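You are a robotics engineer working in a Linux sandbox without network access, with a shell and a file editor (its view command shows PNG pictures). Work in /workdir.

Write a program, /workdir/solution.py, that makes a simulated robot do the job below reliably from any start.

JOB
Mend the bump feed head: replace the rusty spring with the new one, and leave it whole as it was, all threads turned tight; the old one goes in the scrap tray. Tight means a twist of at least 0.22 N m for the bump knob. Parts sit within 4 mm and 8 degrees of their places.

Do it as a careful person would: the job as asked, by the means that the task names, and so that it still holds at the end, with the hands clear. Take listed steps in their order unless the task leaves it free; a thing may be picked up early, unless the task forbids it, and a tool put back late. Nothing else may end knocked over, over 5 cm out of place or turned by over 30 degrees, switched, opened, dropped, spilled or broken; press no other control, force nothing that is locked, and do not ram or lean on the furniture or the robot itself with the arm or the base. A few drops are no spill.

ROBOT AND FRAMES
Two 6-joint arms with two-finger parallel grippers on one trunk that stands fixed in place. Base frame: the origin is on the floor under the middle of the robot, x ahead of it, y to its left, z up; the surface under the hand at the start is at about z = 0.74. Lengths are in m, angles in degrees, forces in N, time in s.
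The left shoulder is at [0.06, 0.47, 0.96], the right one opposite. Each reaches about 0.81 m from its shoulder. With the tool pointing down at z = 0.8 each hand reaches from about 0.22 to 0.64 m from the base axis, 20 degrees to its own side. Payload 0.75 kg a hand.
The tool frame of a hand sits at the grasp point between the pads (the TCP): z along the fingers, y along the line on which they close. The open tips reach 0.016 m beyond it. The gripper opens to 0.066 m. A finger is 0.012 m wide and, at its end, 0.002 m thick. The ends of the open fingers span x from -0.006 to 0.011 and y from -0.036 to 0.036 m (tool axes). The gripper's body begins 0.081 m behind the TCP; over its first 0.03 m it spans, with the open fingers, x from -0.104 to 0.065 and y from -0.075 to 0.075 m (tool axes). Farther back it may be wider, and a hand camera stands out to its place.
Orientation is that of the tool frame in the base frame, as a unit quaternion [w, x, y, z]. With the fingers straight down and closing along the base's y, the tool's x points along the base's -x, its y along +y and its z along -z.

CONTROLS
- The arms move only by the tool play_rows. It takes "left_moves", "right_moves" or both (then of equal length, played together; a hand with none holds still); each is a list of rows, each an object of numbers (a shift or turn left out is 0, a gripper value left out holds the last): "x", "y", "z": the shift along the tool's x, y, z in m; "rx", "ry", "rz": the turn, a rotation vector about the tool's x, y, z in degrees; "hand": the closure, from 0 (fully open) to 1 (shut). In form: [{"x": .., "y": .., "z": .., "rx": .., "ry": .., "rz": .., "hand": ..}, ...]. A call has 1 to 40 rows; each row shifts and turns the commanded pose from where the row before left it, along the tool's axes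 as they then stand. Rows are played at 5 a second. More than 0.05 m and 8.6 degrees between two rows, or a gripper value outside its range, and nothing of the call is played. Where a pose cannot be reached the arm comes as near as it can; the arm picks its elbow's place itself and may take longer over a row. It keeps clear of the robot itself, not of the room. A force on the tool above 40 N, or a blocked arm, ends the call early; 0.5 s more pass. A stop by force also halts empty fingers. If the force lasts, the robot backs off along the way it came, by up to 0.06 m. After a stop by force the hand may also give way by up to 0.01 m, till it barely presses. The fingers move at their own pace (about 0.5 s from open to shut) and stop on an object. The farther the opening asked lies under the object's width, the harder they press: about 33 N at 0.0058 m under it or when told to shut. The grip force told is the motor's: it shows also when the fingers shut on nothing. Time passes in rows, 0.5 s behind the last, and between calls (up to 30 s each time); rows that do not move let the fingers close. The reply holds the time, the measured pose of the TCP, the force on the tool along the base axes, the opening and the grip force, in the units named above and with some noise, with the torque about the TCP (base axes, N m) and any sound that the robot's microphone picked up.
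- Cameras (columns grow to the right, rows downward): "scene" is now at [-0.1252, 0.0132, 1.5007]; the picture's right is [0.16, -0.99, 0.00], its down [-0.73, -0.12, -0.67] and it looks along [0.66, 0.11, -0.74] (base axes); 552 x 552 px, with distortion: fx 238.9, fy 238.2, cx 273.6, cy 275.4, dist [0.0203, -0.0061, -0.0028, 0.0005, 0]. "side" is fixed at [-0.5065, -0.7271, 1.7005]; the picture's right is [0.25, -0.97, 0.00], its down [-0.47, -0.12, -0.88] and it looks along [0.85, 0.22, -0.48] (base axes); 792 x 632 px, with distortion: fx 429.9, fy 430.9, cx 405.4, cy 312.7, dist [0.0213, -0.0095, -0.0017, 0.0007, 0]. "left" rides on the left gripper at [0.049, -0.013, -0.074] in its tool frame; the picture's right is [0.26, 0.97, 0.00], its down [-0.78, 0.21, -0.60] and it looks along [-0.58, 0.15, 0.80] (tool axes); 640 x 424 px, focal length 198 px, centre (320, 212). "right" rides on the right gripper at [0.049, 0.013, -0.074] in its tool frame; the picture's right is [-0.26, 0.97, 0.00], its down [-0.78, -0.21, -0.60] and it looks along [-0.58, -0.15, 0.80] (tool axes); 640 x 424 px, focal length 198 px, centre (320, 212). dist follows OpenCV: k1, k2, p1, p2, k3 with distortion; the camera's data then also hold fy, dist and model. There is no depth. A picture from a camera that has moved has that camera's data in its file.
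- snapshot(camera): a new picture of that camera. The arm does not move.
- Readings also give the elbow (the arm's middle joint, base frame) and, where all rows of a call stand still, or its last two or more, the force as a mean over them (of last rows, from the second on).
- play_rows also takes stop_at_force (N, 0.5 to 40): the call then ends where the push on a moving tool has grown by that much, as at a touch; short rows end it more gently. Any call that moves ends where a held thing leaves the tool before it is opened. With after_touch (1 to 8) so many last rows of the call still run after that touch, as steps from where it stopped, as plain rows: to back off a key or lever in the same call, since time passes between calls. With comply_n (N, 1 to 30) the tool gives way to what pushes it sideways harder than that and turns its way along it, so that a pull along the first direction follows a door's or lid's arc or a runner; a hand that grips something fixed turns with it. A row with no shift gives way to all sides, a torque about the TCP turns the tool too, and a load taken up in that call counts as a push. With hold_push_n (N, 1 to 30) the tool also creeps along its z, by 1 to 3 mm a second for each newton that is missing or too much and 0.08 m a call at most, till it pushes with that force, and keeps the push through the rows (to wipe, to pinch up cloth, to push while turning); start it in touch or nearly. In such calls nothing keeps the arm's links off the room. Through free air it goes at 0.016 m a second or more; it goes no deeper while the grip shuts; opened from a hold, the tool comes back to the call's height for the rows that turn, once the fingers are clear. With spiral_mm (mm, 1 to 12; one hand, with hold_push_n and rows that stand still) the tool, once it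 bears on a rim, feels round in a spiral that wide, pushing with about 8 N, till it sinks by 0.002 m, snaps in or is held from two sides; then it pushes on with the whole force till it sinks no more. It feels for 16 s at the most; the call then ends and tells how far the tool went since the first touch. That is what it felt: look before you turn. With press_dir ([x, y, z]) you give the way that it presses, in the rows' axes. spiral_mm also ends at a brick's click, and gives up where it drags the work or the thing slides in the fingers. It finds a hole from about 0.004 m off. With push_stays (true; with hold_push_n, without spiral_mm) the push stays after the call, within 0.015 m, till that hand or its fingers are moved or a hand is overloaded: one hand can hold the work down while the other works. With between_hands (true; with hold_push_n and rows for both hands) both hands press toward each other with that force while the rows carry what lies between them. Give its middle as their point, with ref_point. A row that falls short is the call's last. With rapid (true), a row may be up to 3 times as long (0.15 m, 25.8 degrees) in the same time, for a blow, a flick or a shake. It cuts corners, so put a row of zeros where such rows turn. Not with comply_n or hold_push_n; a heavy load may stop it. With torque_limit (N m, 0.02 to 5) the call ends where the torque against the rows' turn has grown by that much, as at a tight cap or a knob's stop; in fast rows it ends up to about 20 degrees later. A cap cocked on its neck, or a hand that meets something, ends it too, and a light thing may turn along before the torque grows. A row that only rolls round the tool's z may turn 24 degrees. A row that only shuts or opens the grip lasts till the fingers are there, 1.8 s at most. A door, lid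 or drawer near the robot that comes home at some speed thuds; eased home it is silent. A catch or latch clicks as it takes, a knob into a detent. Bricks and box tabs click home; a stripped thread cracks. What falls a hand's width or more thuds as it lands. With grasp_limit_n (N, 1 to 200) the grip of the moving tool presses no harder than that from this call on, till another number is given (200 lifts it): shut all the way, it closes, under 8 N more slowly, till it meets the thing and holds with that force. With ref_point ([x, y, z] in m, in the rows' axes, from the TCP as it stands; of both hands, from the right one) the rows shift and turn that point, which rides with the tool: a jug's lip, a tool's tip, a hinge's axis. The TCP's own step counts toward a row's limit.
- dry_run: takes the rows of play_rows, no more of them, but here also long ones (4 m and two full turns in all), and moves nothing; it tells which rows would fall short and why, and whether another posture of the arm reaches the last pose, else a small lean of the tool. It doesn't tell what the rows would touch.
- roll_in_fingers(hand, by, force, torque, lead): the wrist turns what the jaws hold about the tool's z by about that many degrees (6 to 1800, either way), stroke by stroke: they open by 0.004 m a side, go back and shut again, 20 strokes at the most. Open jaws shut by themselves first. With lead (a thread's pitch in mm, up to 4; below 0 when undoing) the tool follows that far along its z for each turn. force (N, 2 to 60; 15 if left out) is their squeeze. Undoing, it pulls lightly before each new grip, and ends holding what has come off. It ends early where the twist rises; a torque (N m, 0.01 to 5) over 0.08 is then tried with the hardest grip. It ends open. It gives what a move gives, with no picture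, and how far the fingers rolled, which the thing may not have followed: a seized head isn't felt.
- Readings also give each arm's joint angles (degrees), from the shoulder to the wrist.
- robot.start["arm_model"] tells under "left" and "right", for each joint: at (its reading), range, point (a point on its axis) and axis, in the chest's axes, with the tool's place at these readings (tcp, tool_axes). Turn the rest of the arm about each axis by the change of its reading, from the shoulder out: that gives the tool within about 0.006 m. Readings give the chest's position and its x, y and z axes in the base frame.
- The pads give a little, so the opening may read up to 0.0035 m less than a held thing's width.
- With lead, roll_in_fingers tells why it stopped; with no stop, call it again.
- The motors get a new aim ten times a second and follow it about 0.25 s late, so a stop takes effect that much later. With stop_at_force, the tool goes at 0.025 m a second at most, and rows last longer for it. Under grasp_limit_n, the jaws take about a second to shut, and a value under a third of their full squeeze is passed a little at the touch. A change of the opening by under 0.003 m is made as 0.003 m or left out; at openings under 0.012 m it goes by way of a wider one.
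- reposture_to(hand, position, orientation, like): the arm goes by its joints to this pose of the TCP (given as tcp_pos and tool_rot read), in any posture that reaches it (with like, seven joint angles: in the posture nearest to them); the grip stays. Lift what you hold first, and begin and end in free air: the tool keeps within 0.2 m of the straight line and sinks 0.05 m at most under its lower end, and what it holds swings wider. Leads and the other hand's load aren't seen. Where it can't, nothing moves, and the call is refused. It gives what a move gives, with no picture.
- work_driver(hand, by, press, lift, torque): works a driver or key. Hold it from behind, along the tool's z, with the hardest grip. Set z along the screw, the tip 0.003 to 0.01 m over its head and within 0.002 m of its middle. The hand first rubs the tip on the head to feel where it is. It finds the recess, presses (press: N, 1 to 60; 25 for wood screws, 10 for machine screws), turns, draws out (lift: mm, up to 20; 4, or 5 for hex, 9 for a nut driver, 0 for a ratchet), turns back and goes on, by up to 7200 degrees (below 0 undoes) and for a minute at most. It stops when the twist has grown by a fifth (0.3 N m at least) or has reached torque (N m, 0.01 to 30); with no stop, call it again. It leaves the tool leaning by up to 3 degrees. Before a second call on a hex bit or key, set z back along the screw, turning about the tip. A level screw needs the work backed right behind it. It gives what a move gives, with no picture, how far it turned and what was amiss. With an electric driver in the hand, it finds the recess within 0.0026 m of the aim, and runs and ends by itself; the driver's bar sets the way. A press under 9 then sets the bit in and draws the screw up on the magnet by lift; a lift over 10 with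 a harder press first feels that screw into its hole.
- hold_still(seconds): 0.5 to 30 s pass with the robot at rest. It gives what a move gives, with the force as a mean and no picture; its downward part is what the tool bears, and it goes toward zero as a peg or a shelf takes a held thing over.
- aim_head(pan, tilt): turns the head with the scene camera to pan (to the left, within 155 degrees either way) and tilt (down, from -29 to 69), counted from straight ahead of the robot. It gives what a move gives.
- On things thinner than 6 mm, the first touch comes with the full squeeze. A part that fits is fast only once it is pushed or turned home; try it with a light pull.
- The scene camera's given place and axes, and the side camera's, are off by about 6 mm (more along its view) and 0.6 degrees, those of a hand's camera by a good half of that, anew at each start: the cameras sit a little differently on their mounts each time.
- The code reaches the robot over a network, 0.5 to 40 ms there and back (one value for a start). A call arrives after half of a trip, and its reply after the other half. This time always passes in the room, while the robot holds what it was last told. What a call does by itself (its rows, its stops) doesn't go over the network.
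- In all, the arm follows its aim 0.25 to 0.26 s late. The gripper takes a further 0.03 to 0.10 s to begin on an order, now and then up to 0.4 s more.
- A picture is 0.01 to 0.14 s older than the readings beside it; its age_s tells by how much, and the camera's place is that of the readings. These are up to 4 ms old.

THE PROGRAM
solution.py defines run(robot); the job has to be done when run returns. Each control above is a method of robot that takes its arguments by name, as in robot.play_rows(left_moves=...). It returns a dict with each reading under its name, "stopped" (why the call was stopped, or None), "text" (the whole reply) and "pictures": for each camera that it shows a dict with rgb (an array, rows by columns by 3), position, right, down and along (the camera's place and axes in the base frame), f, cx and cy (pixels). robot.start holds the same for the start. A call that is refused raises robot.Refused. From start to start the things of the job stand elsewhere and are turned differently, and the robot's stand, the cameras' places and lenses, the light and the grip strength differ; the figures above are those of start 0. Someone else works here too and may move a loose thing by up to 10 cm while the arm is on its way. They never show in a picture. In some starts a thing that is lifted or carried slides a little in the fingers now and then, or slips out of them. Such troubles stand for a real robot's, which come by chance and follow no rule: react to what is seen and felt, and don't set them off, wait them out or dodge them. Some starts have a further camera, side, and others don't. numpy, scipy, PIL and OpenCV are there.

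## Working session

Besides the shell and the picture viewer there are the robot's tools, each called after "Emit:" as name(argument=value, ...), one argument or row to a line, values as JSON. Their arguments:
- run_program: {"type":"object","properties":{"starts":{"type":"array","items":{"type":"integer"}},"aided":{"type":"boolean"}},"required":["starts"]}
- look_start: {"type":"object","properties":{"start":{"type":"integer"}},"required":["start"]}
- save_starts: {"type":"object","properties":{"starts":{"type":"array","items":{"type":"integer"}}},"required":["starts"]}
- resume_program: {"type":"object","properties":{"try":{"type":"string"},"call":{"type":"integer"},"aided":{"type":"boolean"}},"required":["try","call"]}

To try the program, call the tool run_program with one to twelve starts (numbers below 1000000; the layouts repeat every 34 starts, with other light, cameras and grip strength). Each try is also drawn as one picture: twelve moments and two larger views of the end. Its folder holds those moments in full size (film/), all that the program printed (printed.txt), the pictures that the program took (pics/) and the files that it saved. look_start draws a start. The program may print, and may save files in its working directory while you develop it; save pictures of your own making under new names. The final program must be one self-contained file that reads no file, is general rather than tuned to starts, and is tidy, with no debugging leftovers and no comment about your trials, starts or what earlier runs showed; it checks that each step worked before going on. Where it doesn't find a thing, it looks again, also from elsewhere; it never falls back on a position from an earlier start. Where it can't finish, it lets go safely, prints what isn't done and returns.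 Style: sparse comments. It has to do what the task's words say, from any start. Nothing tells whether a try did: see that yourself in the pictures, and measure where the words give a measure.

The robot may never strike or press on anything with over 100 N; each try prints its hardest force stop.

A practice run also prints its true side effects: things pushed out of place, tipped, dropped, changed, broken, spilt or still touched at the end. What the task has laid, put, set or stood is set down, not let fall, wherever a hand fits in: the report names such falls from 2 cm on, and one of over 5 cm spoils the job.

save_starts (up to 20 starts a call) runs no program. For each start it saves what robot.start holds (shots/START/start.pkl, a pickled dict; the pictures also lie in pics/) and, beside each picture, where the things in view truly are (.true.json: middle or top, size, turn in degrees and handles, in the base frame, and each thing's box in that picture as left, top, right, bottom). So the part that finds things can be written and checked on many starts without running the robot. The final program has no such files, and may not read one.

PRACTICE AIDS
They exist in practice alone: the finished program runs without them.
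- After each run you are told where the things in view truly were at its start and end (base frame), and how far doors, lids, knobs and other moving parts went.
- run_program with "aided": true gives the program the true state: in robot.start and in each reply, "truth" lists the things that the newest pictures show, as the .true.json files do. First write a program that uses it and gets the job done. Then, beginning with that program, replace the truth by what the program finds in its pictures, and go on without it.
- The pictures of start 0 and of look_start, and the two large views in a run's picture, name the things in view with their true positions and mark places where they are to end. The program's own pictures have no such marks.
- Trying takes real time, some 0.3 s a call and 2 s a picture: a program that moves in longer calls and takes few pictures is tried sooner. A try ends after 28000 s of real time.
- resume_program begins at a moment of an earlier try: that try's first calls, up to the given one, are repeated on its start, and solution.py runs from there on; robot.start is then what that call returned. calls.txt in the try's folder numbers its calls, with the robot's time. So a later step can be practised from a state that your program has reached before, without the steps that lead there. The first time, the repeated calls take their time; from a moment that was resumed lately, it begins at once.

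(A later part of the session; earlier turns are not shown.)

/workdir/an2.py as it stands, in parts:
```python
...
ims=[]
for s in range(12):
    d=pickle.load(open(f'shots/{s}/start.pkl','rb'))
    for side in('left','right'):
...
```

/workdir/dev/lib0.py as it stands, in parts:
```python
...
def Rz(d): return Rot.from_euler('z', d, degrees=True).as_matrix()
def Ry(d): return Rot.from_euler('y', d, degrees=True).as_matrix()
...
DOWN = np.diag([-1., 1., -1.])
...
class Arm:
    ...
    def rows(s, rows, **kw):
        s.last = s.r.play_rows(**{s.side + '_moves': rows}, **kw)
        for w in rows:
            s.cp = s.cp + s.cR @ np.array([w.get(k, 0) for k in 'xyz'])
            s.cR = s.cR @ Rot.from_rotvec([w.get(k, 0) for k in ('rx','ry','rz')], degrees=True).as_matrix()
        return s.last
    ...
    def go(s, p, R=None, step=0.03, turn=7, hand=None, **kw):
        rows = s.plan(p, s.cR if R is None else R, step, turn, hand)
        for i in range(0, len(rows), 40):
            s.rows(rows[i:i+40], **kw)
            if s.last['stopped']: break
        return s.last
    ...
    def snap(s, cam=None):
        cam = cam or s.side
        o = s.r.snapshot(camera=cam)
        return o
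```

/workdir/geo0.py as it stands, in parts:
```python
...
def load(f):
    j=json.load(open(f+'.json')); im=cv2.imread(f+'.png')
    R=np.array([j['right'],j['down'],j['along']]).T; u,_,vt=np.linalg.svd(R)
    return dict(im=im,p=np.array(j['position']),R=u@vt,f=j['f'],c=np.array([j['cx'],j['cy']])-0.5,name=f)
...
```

View /workdir/v/a.png

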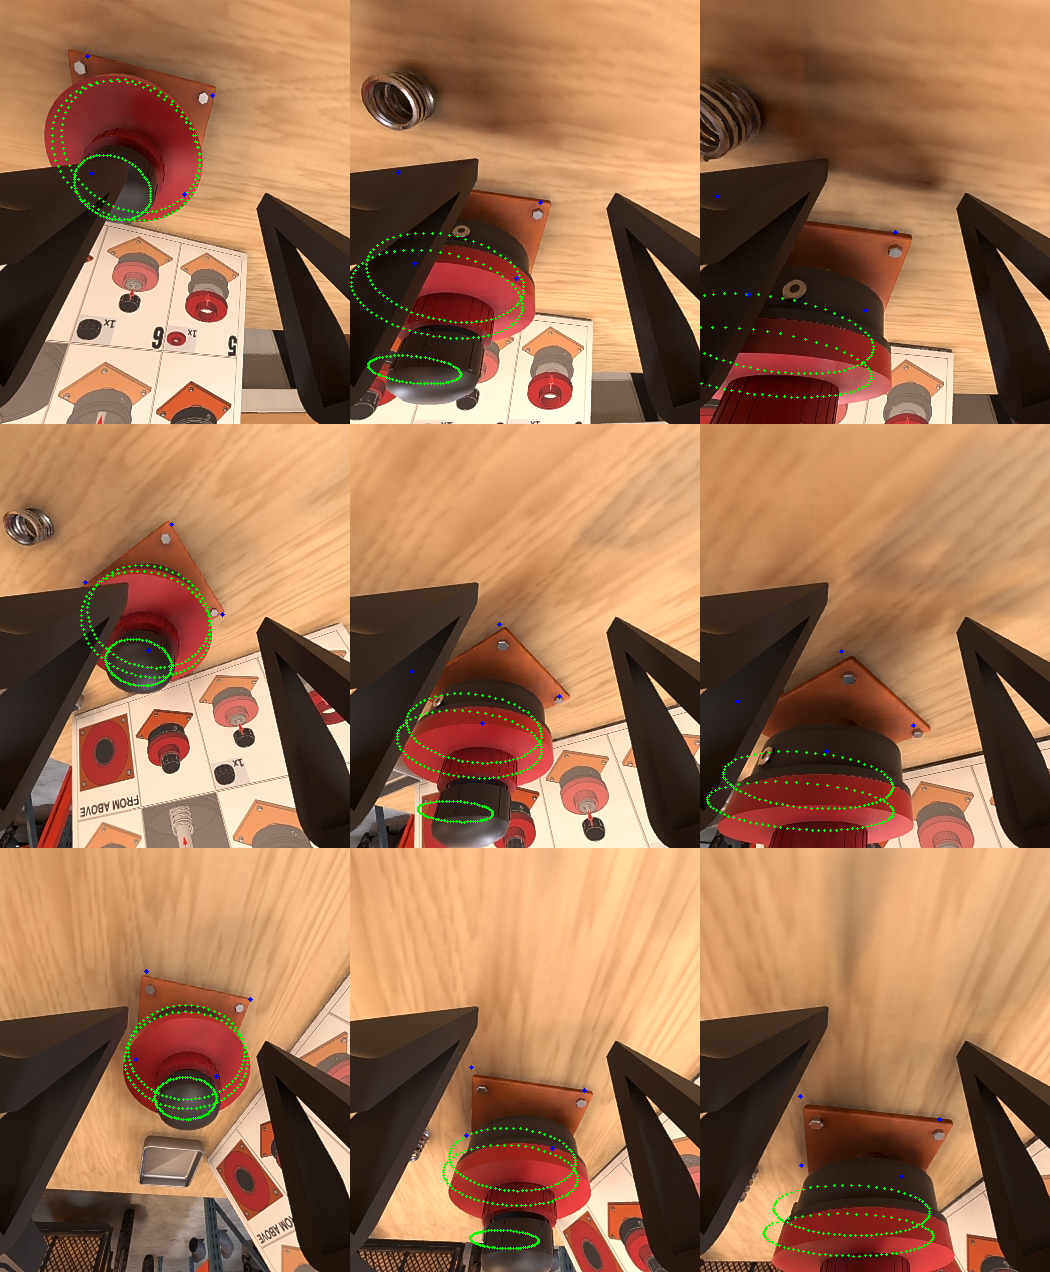

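```bash
cd /workdir; cat > dev/ex3.py <<'E'
def run(robot):
    L, Rr = Arm(robot, 'left'), Arm(robot, 'right')
    log=[]
    def rec(A,tag):
        A.rows([{}]*2)
        o=A.snap()
        log.append(dict(tag=tag,side=A.side,t=A.last['t'],cp=A.cp.copy(),cR=A.cR.copy(),p=A.p,R=A.R,q=A.q,F=A.F,T=A.T,gap=A.gap,pic=o['pictures'][A.side]))
    T={t['name']:t for t in robot.start['truth']}
    c=np.array(T['head cover']['centre']); c[2]=0
    Rr.go([0.33,-0.3,1.0], DOWN)
    L.go([0.35,0.30,0.9], Rz(0)@DOWN)
    L.go([0.35,0.30,0.82], Ry(15)@DOWN)
    for h in (0,0.2,0.4,0.6,0.8,0.9,1.0):
        L.rows([{'hand':h}]); rec(L,'gap'); print(h,L.gap)
    L.rows([{'hand':0}])
    L.go([0.35,0.30,0.93], DOWN)
    L.go(c+[0,0,0.91],DOWN)
    for z in (0.91,0.88):
        for yaw in (30,0,-30,-60,-90,-120,-150,-120,-90,-60,-30,0,30):
            L.go(c+[0,0,z],Rz(yaw)@DOWN); rec(L,'roll')
    L.go(c+[0,0,0.91],Rz(-45)@DOWN)
    for d in ([0,0,0],[0,0.01,0],[0,0.02,0],[0,0.01,0],[0,0,0],[0,-0.01,0],[0,-0.02,0],[0,-0.01,0],[0,0,0],[0.01,0,0],[0.02,0,0],[0.01,0,0],[0,0,0],[-0.01,0,0],[-0.02,0,0],[-0.01,0,0],[0,0,0],[0,0,0.02],[0,0,0.01],[0,0,0],[0,0,-0.01],[0,0,-0.02],[0,0,-0.01],[0,0,0]):
        L.go(c+[0,0,0.91]+Rz(-45)@np.array(d)); rec(L,'xyz')
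    L.go(c+[0.04,0,1.0],Rz(-45)@DOWN); print(L.last['text'],L.last['stopped'])
    L.go([0.3,0.3,1.0],DOWN)
    Rr.go([0.33,-0.1,0.9], DOWN)
    Rr.go([0.33,-0.08,0.82], Rz(30)@DOWN)
    for h in (0,0.2,0.4,0.6,0.8,0.9,1.0):
        Rr.rows([{'hand':h}]); rec(Rr,'gap'); print(h,Rr.gap)
    Rr.go(Rr.cp+[0,0,.1])
    L.go([0.3,0.1,0.9],Rz(-90)@DOWN)
    Rr.go([0.28,-0.08,0.87],Rz(90)@Ry(-40)@DOWN); rec(Rr,'see')
    L.go(L.cp,Rz(0)@DOWN); rec(Rr,'see')
    pickle.dump((robot.start['arm_model'],log),open('log.pkl','wb'))
E
cat dev/lib0.py dev/ex3.py > solution.py
```

```text
(no output)
```

Emit:
run_program(
  starts=[0],
  aided=true,
)

```text
start 0: the program ran to its end; ended at 160 s after 211 calls; force stops 0; side effects: none; picture: runs/005_start0/film.png
truly, at the start (base frame, m): new spring middle [0.308, 0.045, 0.753], turned 14.0 degrees; head cover middle [0.42, 0.08, 0.812], turned -90.0 degrees; bump knob middle [0.42, 0.08, 0.841], turned -90.0 degrees; scrap tray top [0.44, -0.17, 0.744], turned -90.0 degrees; scrap tray middle [0.44, -0.17, 0.751], turned -90.0 degrees; leaflet middle [0.634, 0.032, 0.873], turned -99.0 degrees
truly, at the end (base frame, m): new spring middle [0.308, 0.045, 0.753], turned 14.0 degrees; wound spool middle [0.42, 0.08, 0.805], turned -90.0 degrees; head cover middle [0.42, 0.08, 0.812], turned -90.0 degrees; bump knob middle [0.42, 0.08, 0.841], turned -90.0 degrees; scrap tray top [0.44, -0.17, 0.744], turned -90.0 degrees; scrap tray middle [0.44, -0.17, 0.751], turned -90.0 degrees; leaflet middle [0.634, 0.032, 0.873], turned -99.0 degrees
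0 0.066
0.2 0.0529
0.4 0.04
0.6 0.026
0.8 0.0131
0.9 0.006
1.0 0.0
t: 128.6
left_tcp_pos: [0.4556, 0.078, 0.9903]
left_tool_rot: [-0.007, 0.383, 0.924, 0.002]
left_contact_force: [-4.5, 3.7, 0.3]
left_ft_torque: [-0.01, -0.03, 0.11]
left_finger_gap: 0.0658
left_finger_force: 0.1
left_joint angles: [44.7, 54.9, 0.0, 14.4, 0.1, 111.7, -0.3]
left_elbow: [0.2591, 0.273, 1.0841]
left hand out of reach, approached as far as the arm can: row 4 (row 4: the arm is stretched; short by 0.006 m and 0.0 degrees)
right_tcp_pos: [0.3288, -0.3003, 1.0004]
right_tool_rot: [-0.002, 0.002, 1.0, 0.005]
right_contact_force: [0.5, 0.1, -0.4]
right_ft_torque: [0.03, 0.02, 0.0]
right_finger_gap: 0.066
right_finger_force: 0.0
right_joint angles: [31.8, -6.6, 0.0, 109.1, 0.7, 77.4, 31.8]
right_elbow: [0.081, -0.457, 1.2654]
left joints allow a turn about the tool's z of: [170.0, -170.0]
chest position: [-0.0001, -0.0001, 0.9599]
chest axes: [[1.0, 0.0, 0.0], [0.0, 1.0, 0.0], [0.0, 0.0, 1.0]]
head pan, tilt: [9.2, 47.9] None
0 0.066
0.2 0.0529
0.4 0.04
0.6 0.026
0.8 0.0131
0.9 0.006
1.0 0.0
```

```bash
cd /workdir
cat > an4.py <<'E'
import pickle,numpy as np,cv2
m,log=pickle.load(open('runs/005_start0/log.pkl','rb'))
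G=[l for l in log if l['tag']=='gap' and l['side']=='left']
S=[l for l in log if l['tag']=='see']
ims=[(255*(l['pic']['rgb'][:,:,::-1]/255.)**.6).astype(np.uint8) for l in [G[0],G[2],G[4],G[6]]+S]
cv2.imwrite('v/a.png',np.vstack([np.hstack(ims[i:i+2]) for i in (0,2,4)]))
E
python3 an4.py
```

```text
(no output)
```

View /workdir/v/a.png

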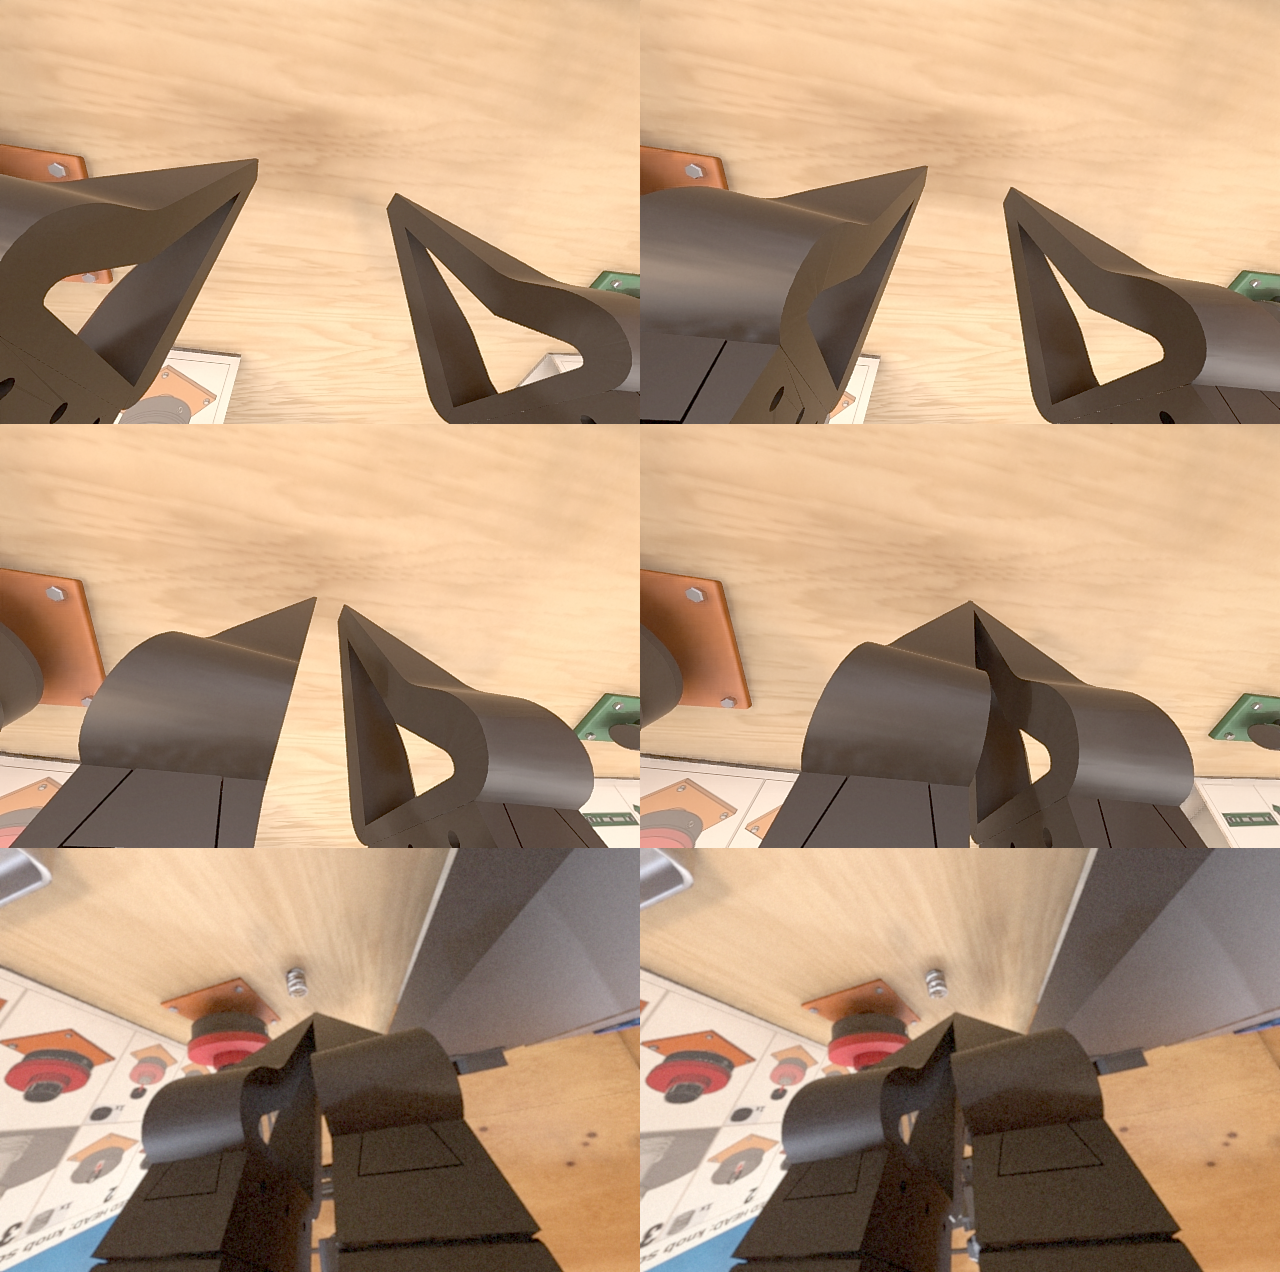

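```bash
cd /workdir; cat > vis0.py <<'E'
import numpy as np, cv2, json, pickle
from scipy.spatial.transform import Rotation as Rot
from scipy.ndimage import map_coordinates
np.set_printoptions(precision=3,suppress=True,linewidth=220)
MM=1e-3
def frame(p=(0,0,0),R=None):
    T=np.eye(4); T[:3,3]=p
    if R is not None: T[:3,:3]=R
    return T
def rotz(d): return Rot.from_euler('z',d,degrees=True).as_matrix()
def inv(T): return frame(-T[:3,:3].T@T[:3,3],T[:3,:3].T)
def move(T,P): return P@T[:3,:3].T+T[:3,3]
def twist(x,about):
    R=Rot.from_rotvec(x[3:6]).as_matrix(); return frame(about-R@about+x[:3],R)
class Pic:
    def __init__(s,d):
        s.rgb=d['rgb']; s.f=d['f']; s.c=np.array([d['cx'],d['cy']])-.5
        u,_,vt=np.linalg.svd(np.array([d['right'],d['down'],d['along']]).T)
        s.read=frame(d['position'],u@vt); s.T=s.read.copy()
        s.lin=np.log(cv2.GaussianBlur(s.rgb.astype(np.float32),(0,0),.6)+25)
        s.mask=np.zeros(s.rgb.shape[:2],bool)
    def px(s,P,T=None):
        Q=move(inv(s.T if T is None else T),P); return Q[...,:2]/np.maximum(Q[...,2:],1e-3)*s.f+s.c
    def rays(s,uv): return np.c_[(uv-s.c)/s.f,np.ones(len(uv))]@s.T[:3,:3].T
def loadpic(f):
    d=json.load(open(f+'.json')); d['rgb']=cv2.imread(f+'.png')[:,:,::-1].copy(); return Pic(d)

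def cast(body,o,D):
    """depth along the rays D from o (body frame, mm)"""
    best=np.full(len(D),np.inf)
    with np.errstate(all='ignore'):
        for pr in body['lathe']:
            for (r0,z0,*_),(r1,z1,*_) in zip(pr,pr[1:]):
                if abs(z1-z0)<1e-6:
                    t=(z0-o[2])/D[:,2]; r=np.hypot(o[0]+t*D[:,0],o[1]+t*D[:,1])
                    best=np.where((t>0)&(t<best)&(r>=min(r0,r1))&(r<=max(r0,r1)),t,best)
                else:
                    k=(r1-r0)/(z1-z0); e=r0+k*(o[2]-z0)
                    a=D[:,0]**2+D[:,1]**2-(k*D[:,2])**2; b=o[0]*D[:,0]+o[1]*D[:,1]-e*k*D[:,2]; c=o[0]**2+o[1]**2-e*e
                    q=np.sqrt(b*b-a*c)
                    for t in((-b-q)/a,(-b+q)/a):
                        z=o[2]+t*D[:,2]
                        best=np.where((t>0)&(t<best)&(z>=min(z0,z1))&(z<=max(z0,z1)),t,best)
        if 'plate' in body:
            w,h=body['plate']; t=(h-o[2])/D[:,2]
            best=np.where((t>0)&(t<best)&(abs(o[0]+t*D[:,0])<w)&(abs(o[1]+t*D[:,1])<w),t,best)
    return best
def outline(body,o):
    P,T,L=[],[],[]
    for j,pr in enumerate(body['lathe']):
        for i,(r,z,*use) in enumerate(pr):
            if use and use[0]&1:
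                n=use[1] if len(use)>1 else 96; a=np.arange(n)*2*np.pi/n
                P.append(np.c_[r*np.cos(a),r*np.sin(a),np.full(n,z)]); T.append(np.c_[-np.sin(a),np.cos(a),0*a]); L+=[(j,i,0)]*n
            if use and use[0]&2:
                r1,z1=pr[i+1][:2]; n=8; s=(np.arange(n)+.5)/n
                for sg in(-1,1):
                    a=np.arctan2(o[1],o[0])+sg*np.arccos(min(1,r/np.hypot(*o[:2])))
                    P.append(np.c_[(r+s*(r1-r))*np.cos(a),(r+s*(r1-r))*np.sin(a),z+s*(z1-z)]); T.append(np.tile([0,0,1.],(n,1))); L+=[(j,i,1)]*n
    if 'plate' in body:
        w,h=body['plate']; s=np.linspace(-1,1,30)*(w-4)
        for k in range(4):
            R=rotz(90*k); near=(R.T@o)[0]>w
            P.append(np.c_[0*s+w,s,0*s+(0 if near else h)]@R.T); T.append(np.tile(R[:,1],(len(s),1))); L+=[(9,k,0)]*len(s)
    return np.vstack(P),np.vstack(T),np.array(L)
def samples(pic,bodies,others=()):
    Ps,Ns,ids=[],[],[]
    for bi,(b,T) in enumerate(bodies):
        o=move(inv(T),pic.T[:3,3])/MM
        P,Tn,L=outline(b,o); P=move(T,P*MM); Tn=Tn@T[:3,:3].T
        uv=pic.px(P); t=pic.px(P+Tn*1e-4)-uv; t/=np.linalg.norm(t,axis=1,keepdims=True)+1e-12
        ok=(uv>4).all(1)&(uv<np.array(pic.rgb.shape[1::-1])-5).all(1)&(move(inv(pic.T),P)[:,2]>.01)
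        ok[ok]=~pic.mask[uv[ok,1].round().astype(int),uv[ok,0].round().astype(int)]
        for b2,T2 in list(bodies)+list(others):
            o2=move(inv(T2),pic.T[:3,3])/MM; D=move(inv(T2),P)/MM-o2
            ok&=cast(b2,o2,D)>1-1.5/np.linalg.norm(D,axis=1)
        Ps.append(P[ok]); Ns.append(t[ok][:,::-1]*[1,-1]); ids.append(np.c_[np.full(ok.sum(),bi),np.nonzero(ok)[0],L[ok]])
    return np.vstack(Ps),np.vstack(Ns),np.vstack(ids)
def profiles(pic,uv,N,rng,step=.5):
    s=np.arange(-rng-1,rng+1.01,step); t=N[:,::-1]*[1,-1]
    X=uv[:,None,None]+s[None,:,None,None]*N[:,None,None]+np.array([-1.2,0,1.2])[None,None,:,None]*t[:,None,None]
    X=X.astype(np.float32)
    v=cv2.remap(pic.lin,X[...,0].reshape(len(uv),-1),X[...,1].reshape(len(uv),-1),cv2.INTER_LINEAR,borderMode=cv2.BORDER_REPLICATE).reshape(len(uv),len(s),3,3).mean(2)
    k=int(round(1/step)); g=v[:,2*k:]-v[:,:-2*k]
    return s[k:-k],np.linalg.norm(g,axis=2)
def match(pic,P,N,sig):
    uv=pic.px(P); s,g=profiles(pic,uv,N,max(3,int(2.5*sig+1)))
    pk=np.zeros_like(g,bool); pk[:,1:-1]=(g[:,1:-1]>g[:,:-2])&(g[:,1:-1]>=g[:,2:])
    sc=pk*g**2/(g**2+.15**2)*np.exp(-.5*(s/sig)**2)*g**.3
    j=sc.argmax(1).clip(1,len(s)-2); i=np.arange(len(j))
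    a,b,c=g[i,j-1],g[i,j],g[i,j+1]
    d=s[j]+.25*(a-c)/np.minimum(a-2*b+c,-1e-6)
    w=(sc[i,j]>0)*b**2/(b**2+.15**2)
    return uv+np.clip(d,-30,30)[:,None]*N,w
def shift_search(pic,P,N,rng):
    uv=pic.px(P); s,g=profiles(pic,uv,N,int(rng*1.42+2),1.)
    g=g**2/(g**2+.2**2); d=np.arange(-rng,rng+1); D=np.stack(np.meshgrid(d,d),-1).reshape(-1,2)
    j=np.round(D@N.T-s[0]).astype(int)
    return D[g[np.arange(len(P)),j].sum(1).argmax()]
def refine(pic,bodies,sig0,about,sigs=(6,4,3,2,1.5,1.,1.),others=(),search=0):
    T0=pic.T.copy(); x=np.zeros(6); Pi=np.diag(1/np.array(sig0)**2)
    for it,sig in enumerate(sigs):
        pic.T=twist(x,about)@T0
        P,N,ids=samples(pic,bodies,others)
        if it==0 and search:
            tgt=pic.px(P)+shift_search(pic,P,N,search); w=np.ones(len(P)); sig=30
        else: tgt,w=match(pic,P,N,sig)
        f=lambda x:((pic.px(P,twist(x,about)@T0)-tgt)*N).sum(1)
        for _ in range(3):
            r=f(x); J=np.array([(f(x+1e-5*e)-r)/1e-5 for e in np.eye(6)]).T
            W=w/(1+(r/(.5*sig))**2)/max(sig,1)**2/3
            H=J.T@(J*W[:,None])+Pi
            x=x-np.linalg.solve(H,J.T@(W*r)+Pi@x)
    pic.T=twist(x,about)@T0; r=f(x)
    return dict(x=x,cov=np.linalg.inv(H),P=P,N=N,ids=ids,tgt=tgt,w=w,r=r,q=(w*(abs(r)<.8)).mean())
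def draw(pic,res,box=None,sc=3,gamma=.7):
    uv=pic.px(res['P'])
    if box is None:
        c=(uv.min(0)+uv.max(0))/2; box=[int(np.clip(c[0]-100,0,440)),int(np.clip(c[1]-100,0,224))]; box+=[box[0]+200,box[1]+200]
    im=pic.rgb[box[1]:box[3],box[0]:box[2],::-1]; im=(255*(im/255.)**gamma).astype(np.uint8)
    im=cv2.resize(im,None,fx=sc,fy=sc,interpolation=cv2.INTER_CUBIC)
    for u,r,w in zip(uv,res['r'],res['w']):
        cv2.circle(im,tuple((((u-box[:2]+.5)*sc-.5)*16).round().astype(int)),16,(0,255,0) if abs(r)<.8 and w>.3 else (255,255,0),-1,cv2.LINE_AA,4)
    return im
def tile(ims,nc,f):
    ims=list(ims)
    while len(ims)%nc: ims.append(np.zeros_like(ims[0]))
    cv2.imwrite(f,np.vstack([np.hstack(ims[i:i+nc]) for i in range(0,len(ims),nc)]))
def darkmask(pic):
    pass
E
cat > an5.py <<'E'
from vis0 import *
from scipy.optimize import least_squares
import sys
G=dict(w=55,h=4,hr=48.5,hz=24,lr=51,lz=53,cr=54.5,cz0=58,cz1=71,nr=27,nz=85,kr=23,kz0=89,kz1=107)
try: G.update(json.load(open('G1.json')))
except: pass
def model(G):
    g=type('g',(),G)
    base=dict(plate=(g.w,g.h),lathe=[[(0,g.hz),(g.hr,g.hz,3),(g.hr,g.lz),(g.lr,g.lz,0),(g.lr,g.cz0),(0,g.cz0)]])
    cover=dict(lathe=[[(0,g.cz0),(g.cr,g.cz0,3),(g.cr,g.cz1,1),(g.nr,g.cz1,3,48),(g.nr,g.nz,1,48),(20,g.nz),(20,g.kz0)]])
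    knob=dict(lathe=[[(0,g.kz0),(g.kr,g.kz0,3,48),(g.kr,g.kz1,1,48),(15,110.5),(0,112)]])
    H=frame([.42,.08,.74]); return [(base,H),(cover,H),(knob,H)]
m,log=pickle.load(open('runs/005_start0/log.pkl','rb'))
g0=[l for l in log if l['tag']=='gap'][0]['pic']['rgb']
mask=np.zeros((424,640),np.uint8)
cv2.fillPoly(mask,[np.array([(257,159),(257,176),(150,375),(118,424),(0,424),(0,178),(85,179)]),np.array([(397,193),(387,208),(425,400),(440,424),(640,424),(640,300),(580,283),(540,275)])],1)
mask=cv2.dilate(mask,np.ones((9,9),np.uint8))>0
pics=[loadpic('runs/003_start0/pics/'+n+'_left') for n in '018 020 026 028 031 034 036 039'.split()]+[Pic(l['pic']) for l in log if l['tag']=='roll'][:20:2]
for p in pics: p.mask=mask
if __name__=='__main__':
  B=model(G); res=[]
  for p in pics:
    r=refine(p,B,[.008]*3+[.05]*3,p.read[:3,3],sigs=(30,8,6,4,3,2,1.5,1.5),search=20); res.append(r)
  for rep in range(6):
    keys=[k for k in G if k not in('cr','lr','lz','h')]
    def f(z,i):
        G2=dict(G); G2.update(zip(keys,z[:len(keys)])); B=model(G2); p=pics[i]; r=res[i]
        T=twist(z[len(keys):],p.T[:3,3])@p.T
        P=np.zeros((len(r['P']),3))
        for bi,(b,Tb) in enumerate(B):
            k=r['ids'][:,0]==bi; P[k]=move(Tb,outline(b,move(inv(Tb),p.T[:3,3])/MM)[0][r['ids'][k,1]]*MM)
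        return ((p.px(P,T)-r['tgt'])*r['N']).sum(1)
    n=len(keys); H=np.zeros((n+6*len(pics),)*2); b=np.zeros(len(H)); z0=np.r_[[G[k] for k in keys],np.zeros(6)]
    for i in range(len(pics)):
        r0=f(z0,i); J=np.array([(f(z0+1e-5*e,i)-r0)/1e-5 for e in np.eye(n+6)]).T
        W=res[i]['w']/(1+(r0/1.)**2); ix=np.r_[:n,n+6*i:n+6*i+6]
        H[np.ix_(ix,ix)]+=J.T@(J*W[:,None]); b[ix]+=J.T@(W*r0)
    H[:n,:n]+=np.eye(n)*.05; d=-np.linalg.solve(H,b)
    for k,v in zip(keys,d): G[k]=round(G[k]+v,2)
    B=model(G)
    for i,p in enumerate(pics):
        p.T=twist(d[n+6*i:n+6*i+6],p.T[:3,3])@p.T; res[i]=refine(p,B,[.008]*3+[.05]*3,p.T[:3,3],sigs=(3,2,1.5) if rep<4 else (1.5,1))
    print({k:float(v) for k,v in G.items()},np.mean([r['q'] for r in res]))
  json.dump(G,open('G1.json','w'))
  for p,r in zip(pics,res):
    D=p.T@inv(p.read); print((p.T[:3,3]-p.read[:3,3])*1e3,Rot.from_matrix(D[:3,:3]).as_rotvec(degrees=True),'sd',np.sqrt(np.diag(r['cov']))*[1e3,1e3,1e3,57,57,57],round(r['q'],2))
  tile([draw(pics[i],res[i],sc=2.5) for i in (0,3,5,6,7,8,12,16,17)],3,'v/a.png')
E
python3 an5.py
```

```text
{'w': 55.16, 'h': 4.0, 'hr': 48.57, 'hz': 24.4, 'lr': 51.0, 'lz': 53.0, 'cr': 54.5, 'cz0': 58.32, 'cz1': 70.7, 'nr': 26.88, 'nz': 84.9, 'kr': 22.89, 'kz0': 88.48, 'kz1': 106.34} 0.6291033
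{'w': 55.28, 'h': 4.0, 'hr': 48.69, 'hz': 24.96, 'lr': 51.0, 'lz': 53.0, 'cr': 54.5, 'cz0': 58.6, 'cz1': 70.61, 'nr': 26.79, 'nz': 85.14, 'kr': 22.89, 'kz0': 88.21, 'kz1': 105.96} 0.64032704
{'w': 55.31, 'h': 4.0, 'hr': 48.74, 'hz': 25.5, 'lr': 51.0, 'lz': 53.0, 'cr': 54.5, 'cz0': 58.74, 'cz1': 70.6, 'nr': 26.73, 'nz': 85.47, 'kr': 22.91, 'kz0': 88.04, 'kz1': 105.74} 0.6497943
{'w': 55.32, 'h': 4.0, 'hr': 48.82, 'hz': 26.27, 'lr': 51.0, 'lz': 53.0, 'cr': 54.5, 'cz0': 58.85, 'cz1': 70.63, 'nr': 26.69, 'nz': 85.82, 'kr': 22.92, 'kz0': 87.97, 'kz1': 105.67} 0.65656954
{'w': 55.37, 'h': 4.0, 'hr': 48.95, 'hz': 27.39, 'lr': 51.0, 'lz': 53.0, 'cr': 54.5, 'cz0': 58.92, 'cz1': 70.68, 'nr': 26.66, 'nz': 86.12, 'kr': 22.92, 'kz0': 87.97, 'kz1': 105.7} 0.66467214
{'w': 55.41, 'h': 4.0, 'hr': 49.1, 'hz': 28.37, 'lr': 51.0, 'lz': 53.0, 'cr': 54.5, 'cz0': 59.01, 'cz1': 70.77, 'nr': 26.64, 'nz': 86.36, 'kr': 22.92, 'kz0': 88.02, 'kz1': 105.8} 0.6742235
[ 1.689 -4.005 -7.39 ] [ 2.698 -1.227 -2.542] sd [0.585 1.089 0.494 0.352 0.206 0.427] 0.63
[ -1.516 -14.177  -6.45 ] [ 2.25  -0.821  1.016] sd [0.59  2.739 0.798 0.298 0.343 1.056] 0.64
[ 1.883 -3.723 -6.606] [ 2.649 -1.011 -2.655] sd [1.109 1.292 0.662 0.445 0.238 0.558] 0.64
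[-3.164 -6.469 -5.557] [ 2.351 -0.929 -1.768] sd [1.525 1.472 0.694 0.223 0.231 0.665] 0.64
[-2.39  -4.756 -5.82 ] [ 0.431  0.28  -2.265] sd [1.32  1.381 0.791 0.323 0.303 0.589] 0.38
[-0.708 -3.172 -4.895] [ 2.48  -1.538 -2.289] sd [2.066 0.942 0.76  0.353 0.289 0.845] 0.65
[-0.031 -3.237 -3.837] [ 2.758 -0.846 -3.096] sd [1.765 0.473 0.68  0.232 0.169 0.545] 0.72
[ 0.322 -5.366 -5.828] [ 2.036 -0.704 -3.536] sd [1.499 0.53  0.734 0.286 0.144 0.491] 0.63
[ 1.605 -3.518 -8.684] [ 2.33  -1.629 -1.83 ] sd [1.129 1.034 0.507 0.349 0.29  0.666] 0.7
[ 0.468 -4.928 -7.032] [ 2.641 -1.622 -1.805] sd [0.657 1.037 0.435 0.328 0.208 0.425] 0.77
[ 0.168 -3.91  -4.24 ] [ 2.799 -1.518 -2.342] sd [1.468 1.023 0.556 0.347 0.346 0.83 ] 0.7
[-1.632 -2.271 -3.066] [ 2.594 -2.003 -1.722] sd [1.036 1.131 0.545 0.364 0.281 0.635] 0.74
[-0.18  -4.087 -4.175] [ 2.804 -1.566 -2.143] sd [1.472 1.006 0.55  0.346 0.342 0.865] 0.71
[ 0.344 -4.536 -7.207] [ 2.585 -1.609 -1.791] sd [0.649 1.028 0.429 0.325 0.207 0.433] 0.76
[ 1.455 -3.27  -8.66 ] [ 2.311 -1.638 -1.908] sd [1.106 1.037 0.503 0.344 0.284 0.657] 0.69
[ 1.134 -4.362 -8.226] [ 2.492 -1.563 -2.056] sd [0.519 0.77  0.349 0.283 0.19  0.393] 0.73
[-0.336 -4.543 -5.756] [ 2.634 -1.665 -1.996] sd [0.832 0.832 0.399 0.304 0.254 0.643] 0.71
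[-0.839 -3.748 -3.537] [ 2.75  -1.741 -2.154] sd [1.246 0.758 0.459 0.312 0.316 0.841] 0.69
```

View /workdir/v/a.png

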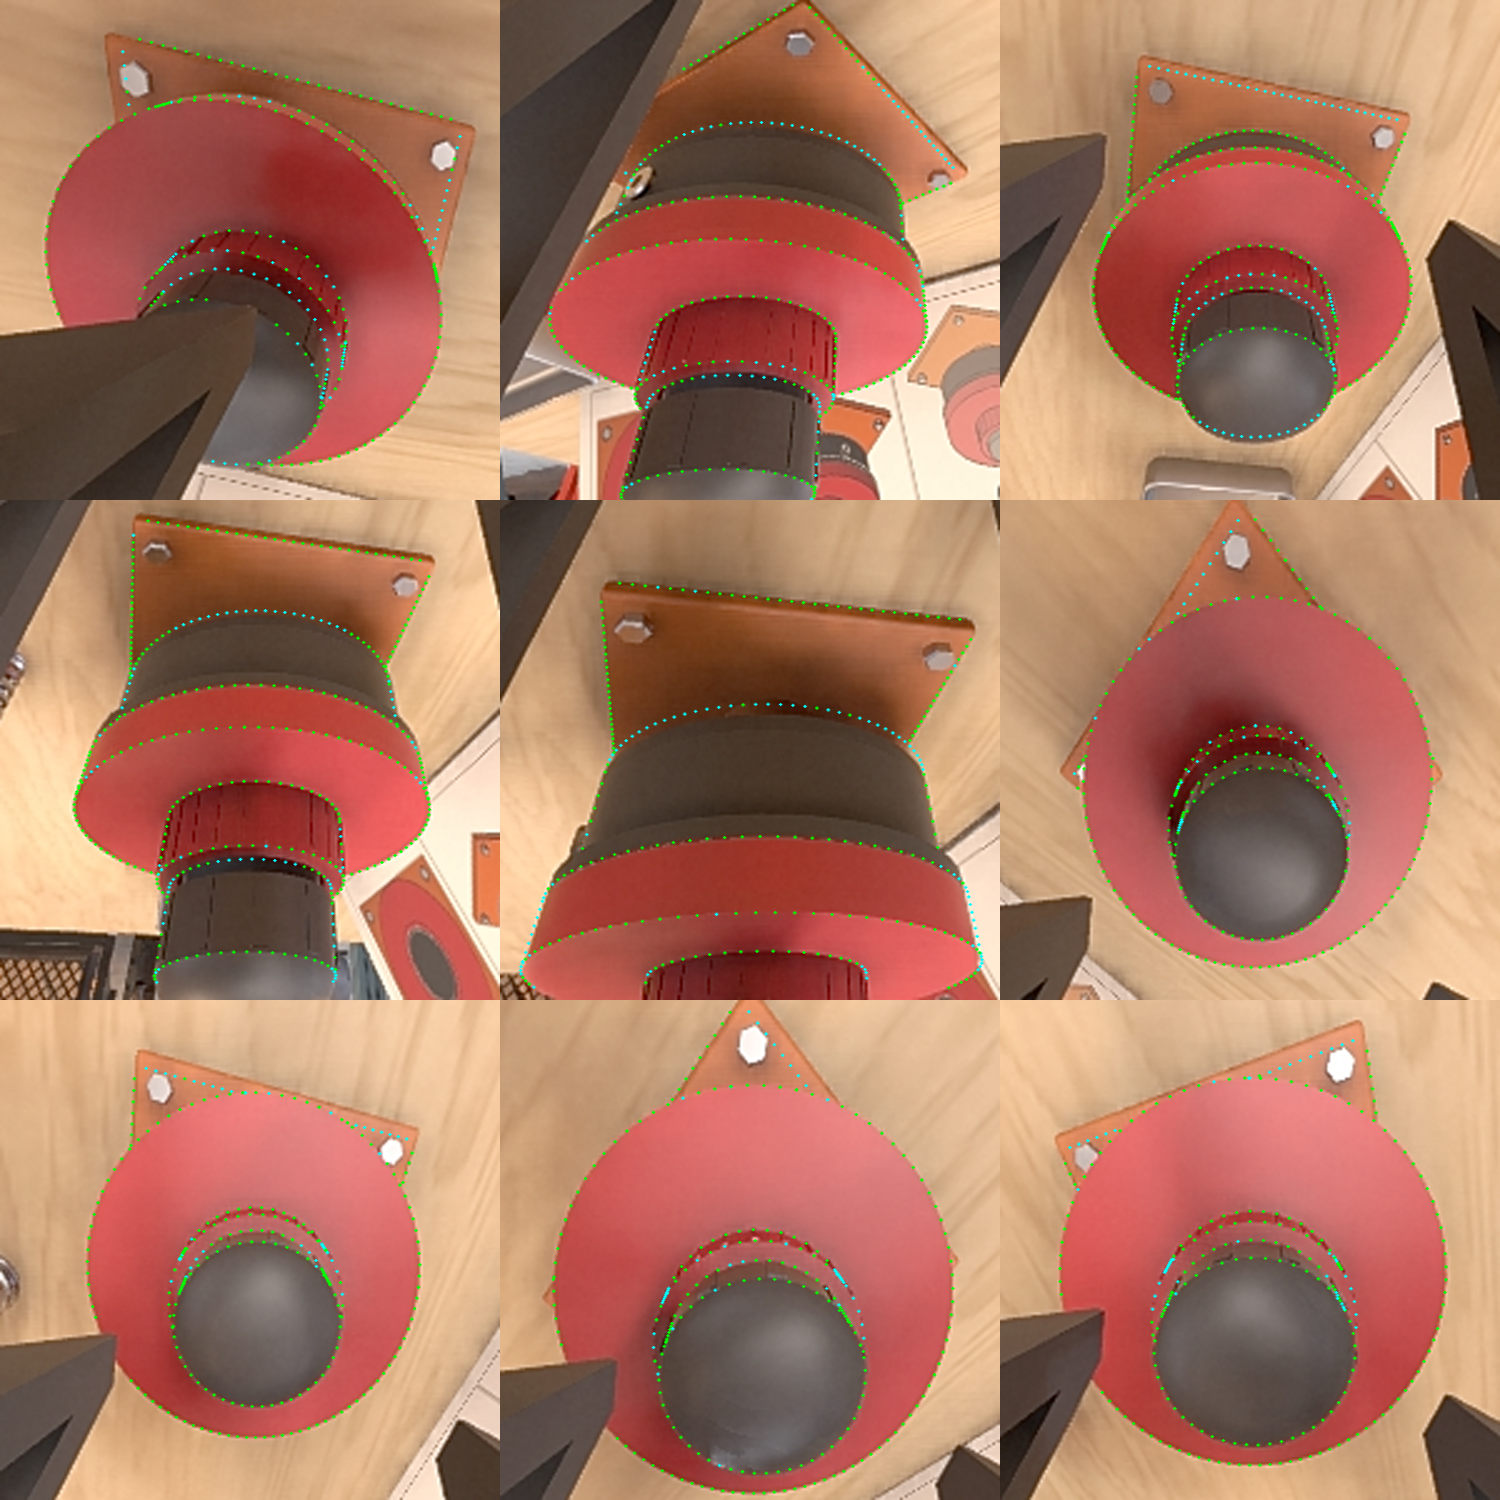

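```bash
cd /workdir; python3 - <<'E'
s=open('vis0.py').read()
s=s.replace("""w,h=body['plate']; t=(h-o[2])/D[:,2]""","""w,w2,h=body['plate'][:3]; t=(h-o[2])/D[:,2]""").replace("(abs(o[1]+t*D[:,1])<w),t,best)","(abs(o[1]+t*D[:,1])<w2),t,best)")
a=s.index("        w,h=body['plate']; s="); b=s.index("    return np.vstack(P),np.vstack(T),np.array(L)")
s=s[:a]+"""        wx,wy,h,bx,by,br,bz=body['plate']
        for k in range(4):
            w,l=(wx,wy) if k%2==0 else (wy,wx); s=np.linspace(-1,1,30)*(l-4)
            R=rotz(90*k); near=(R.T@o)[0]>w
            P.append(np.c_[0*s+w,s,0*s+(0 if near else h)]@R.T); T.append(np.tile(R[:,1],(len(s),1))); L+=[(9,k,0)]*len(s)
        a=np.arange(12)*np.pi/6
        for sx in(-1,1):
            for sy in(-1,1):
                P.append(np.c_[sx*bx+br*np.cos(a),sy*by+br*np.sin(a),0*a+bz]); T.append(np.c_[-np.sin(a),np.cos(a),0*a]); L+=[(10,0,0)]*12
"""+s[b:]
open('vis0.py','w').write(s)
s=open('an5.py').read()
s=s.replace("G=dict(w=55,h=4,hr=48.5,hz=24,","G=dict(w=55,w2=60,bx=47,by=52,br=4.2,bz=6,h=4,hr=49.5,hz=31,").replace("plate=(g.w,g.h)","plate=(g.w,g.w2,g.h,g.bx,g.by,g.br,g.bz)").replace("'lr','lz','h'","'lr','lz','cz0'").replace("kz0=89","kz0=88").replace("range(6):\n    keys","range(12):\n    keys").replace("rep<4","rep<8")
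open('an5.py','w').write(s)
E
rm G1.json; python3 an5.py | tail -21
```

```text
{'w': 55.09, 'w2': 60.1, 'bx': 45.16, 'by': 50.23, 'br': 4.1, 'bz': 8.92, 'h': 4.61, 'hr': 50.05, 'hz': 29.62, 'lr': 51.0, 'lz': 53.0, 'cr': 54.5, 'cz0': 58.0, 'cz1': 69.78, 'nr': 26.63, 'nz': 85.53, 'kr': 22.92, 'kz0': 86.99, 'kz1': 104.82} 0.77248263
{'w': 55.1, 'w2': 60.1, 'bx': 45.17, 'by': 50.22, 'br': 4.12, 'bz': 9.18, 'h': 4.56, 'hr': 50.05, 'hz': 29.62, 'lr': 51.0, 'lz': 53.0, 'cr': 54.5, 'cz0': 58.0, 'cz1': 69.77, 'nr': 26.62, 'nz': 85.52, 'kr': 22.92, 'kz0': 86.97, 'kz1': 104.81} 0.7721276
{'w': 55.1, 'w2': 60.1, 'bx': 45.16, 'by': 50.21, 'br': 4.11, 'bz': 9.31, 'h': 4.57, 'hr': 50.05, 'hz': 29.62, 'lr': 51.0, 'lz': 53.0, 'cr': 54.5, 'cz0': 58.0, 'cz1': 69.77, 'nr': 26.62, 'nz': 85.53, 'kr': 22.92, 'kz0': 86.97, 'kz1': 104.81} 0.77172005
[ 1.105 -3.68  -8.909] [ 2.542 -1.488 -2.503] sd [0.543 0.836 0.435 0.232 0.192 0.295] 0.72
[-0.018 -3.689 -7.736] [ 2.084 -1.013 -3.053] sd [0.516 1.268 0.63  0.2   0.282 0.466] 0.78
[ 1.325 -3.768 -7.741] [ 2.675 -1.229 -2.61 ] sd [0.881 0.877 0.53  0.266 0.226 0.344] 0.72
[ 0.182 -3.018 -6.005] [ 2.503 -0.925 -3.37 ] sd [1.039 0.955 0.591 0.191 0.203 0.42 ] 0.76
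[ 0.038 -2.722 -6.195] [ 2.436 -0.712 -3.736] sd [0.867 0.806 0.419 0.148 0.152 0.381] 0.83
[-0.518 -3.823 -5.056] [ 2.866 -1.557 -2.439] sd [1.22  0.733 0.531 0.247 0.254 0.412] 0.73
[ 0.415 -2.976 -4.288] [ 2.908 -0.901 -3.276] sd [1.548 0.456 0.682 0.233 0.176 0.465] 0.78
[ 0.535 -3.214 -4.208] [ 2.873 -0.705 -3.657] sd [1.288 0.405 0.637 0.256 0.142 0.411] 0.85
[ 1.675 -4.321 -9.951] [ 2.609 -1.626 -1.761] sd [0.82  0.703 0.404 0.205 0.236 0.332] 0.75
[ 0.203 -4.959 -8.209] [ 2.642 -1.723 -1.779] sd [0.626 0.83  0.413 0.237 0.195 0.3  ] 0.8
[-0.544 -3.661 -5.509] [ 2.668 -1.637 -1.883] sd [0.941 0.633 0.433 0.187 0.261 0.342] 0.77
[-1.421 -2.185 -4.192] [ 2.543 -1.939 -1.786] sd [0.874 0.792 0.453 0.224 0.252 0.359] 0.79
[-0.519 -3.879 -5.341] [ 2.707 -1.62  -1.895] sd [0.91  0.615 0.428 0.184 0.256 0.339] 0.79
[ 0.128 -4.587 -8.358] [ 2.612 -1.697 -1.826] sd [0.619 0.829 0.407 0.236 0.195 0.308] 0.8
[ 1.442 -4.09  -9.967] [ 2.606 -1.66  -1.854] sd [0.812 0.692 0.401 0.202 0.234 0.331] 0.74
[ 0.891 -4.489 -9.408] [ 2.564 -1.67  -2.088] sd [0.484 0.647 0.322 0.218 0.175 0.284] 0.76
[-0.41  -4.592 -6.774] [ 2.663 -1.706 -2.031] sd [0.645 0.639 0.333 0.208 0.218 0.354] 0.76
[-0.96  -3.52  -4.677] [ 2.65  -1.768 -2.084] sd [0.729 0.478 0.328 0.165 0.234 0.305] 0.77
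```

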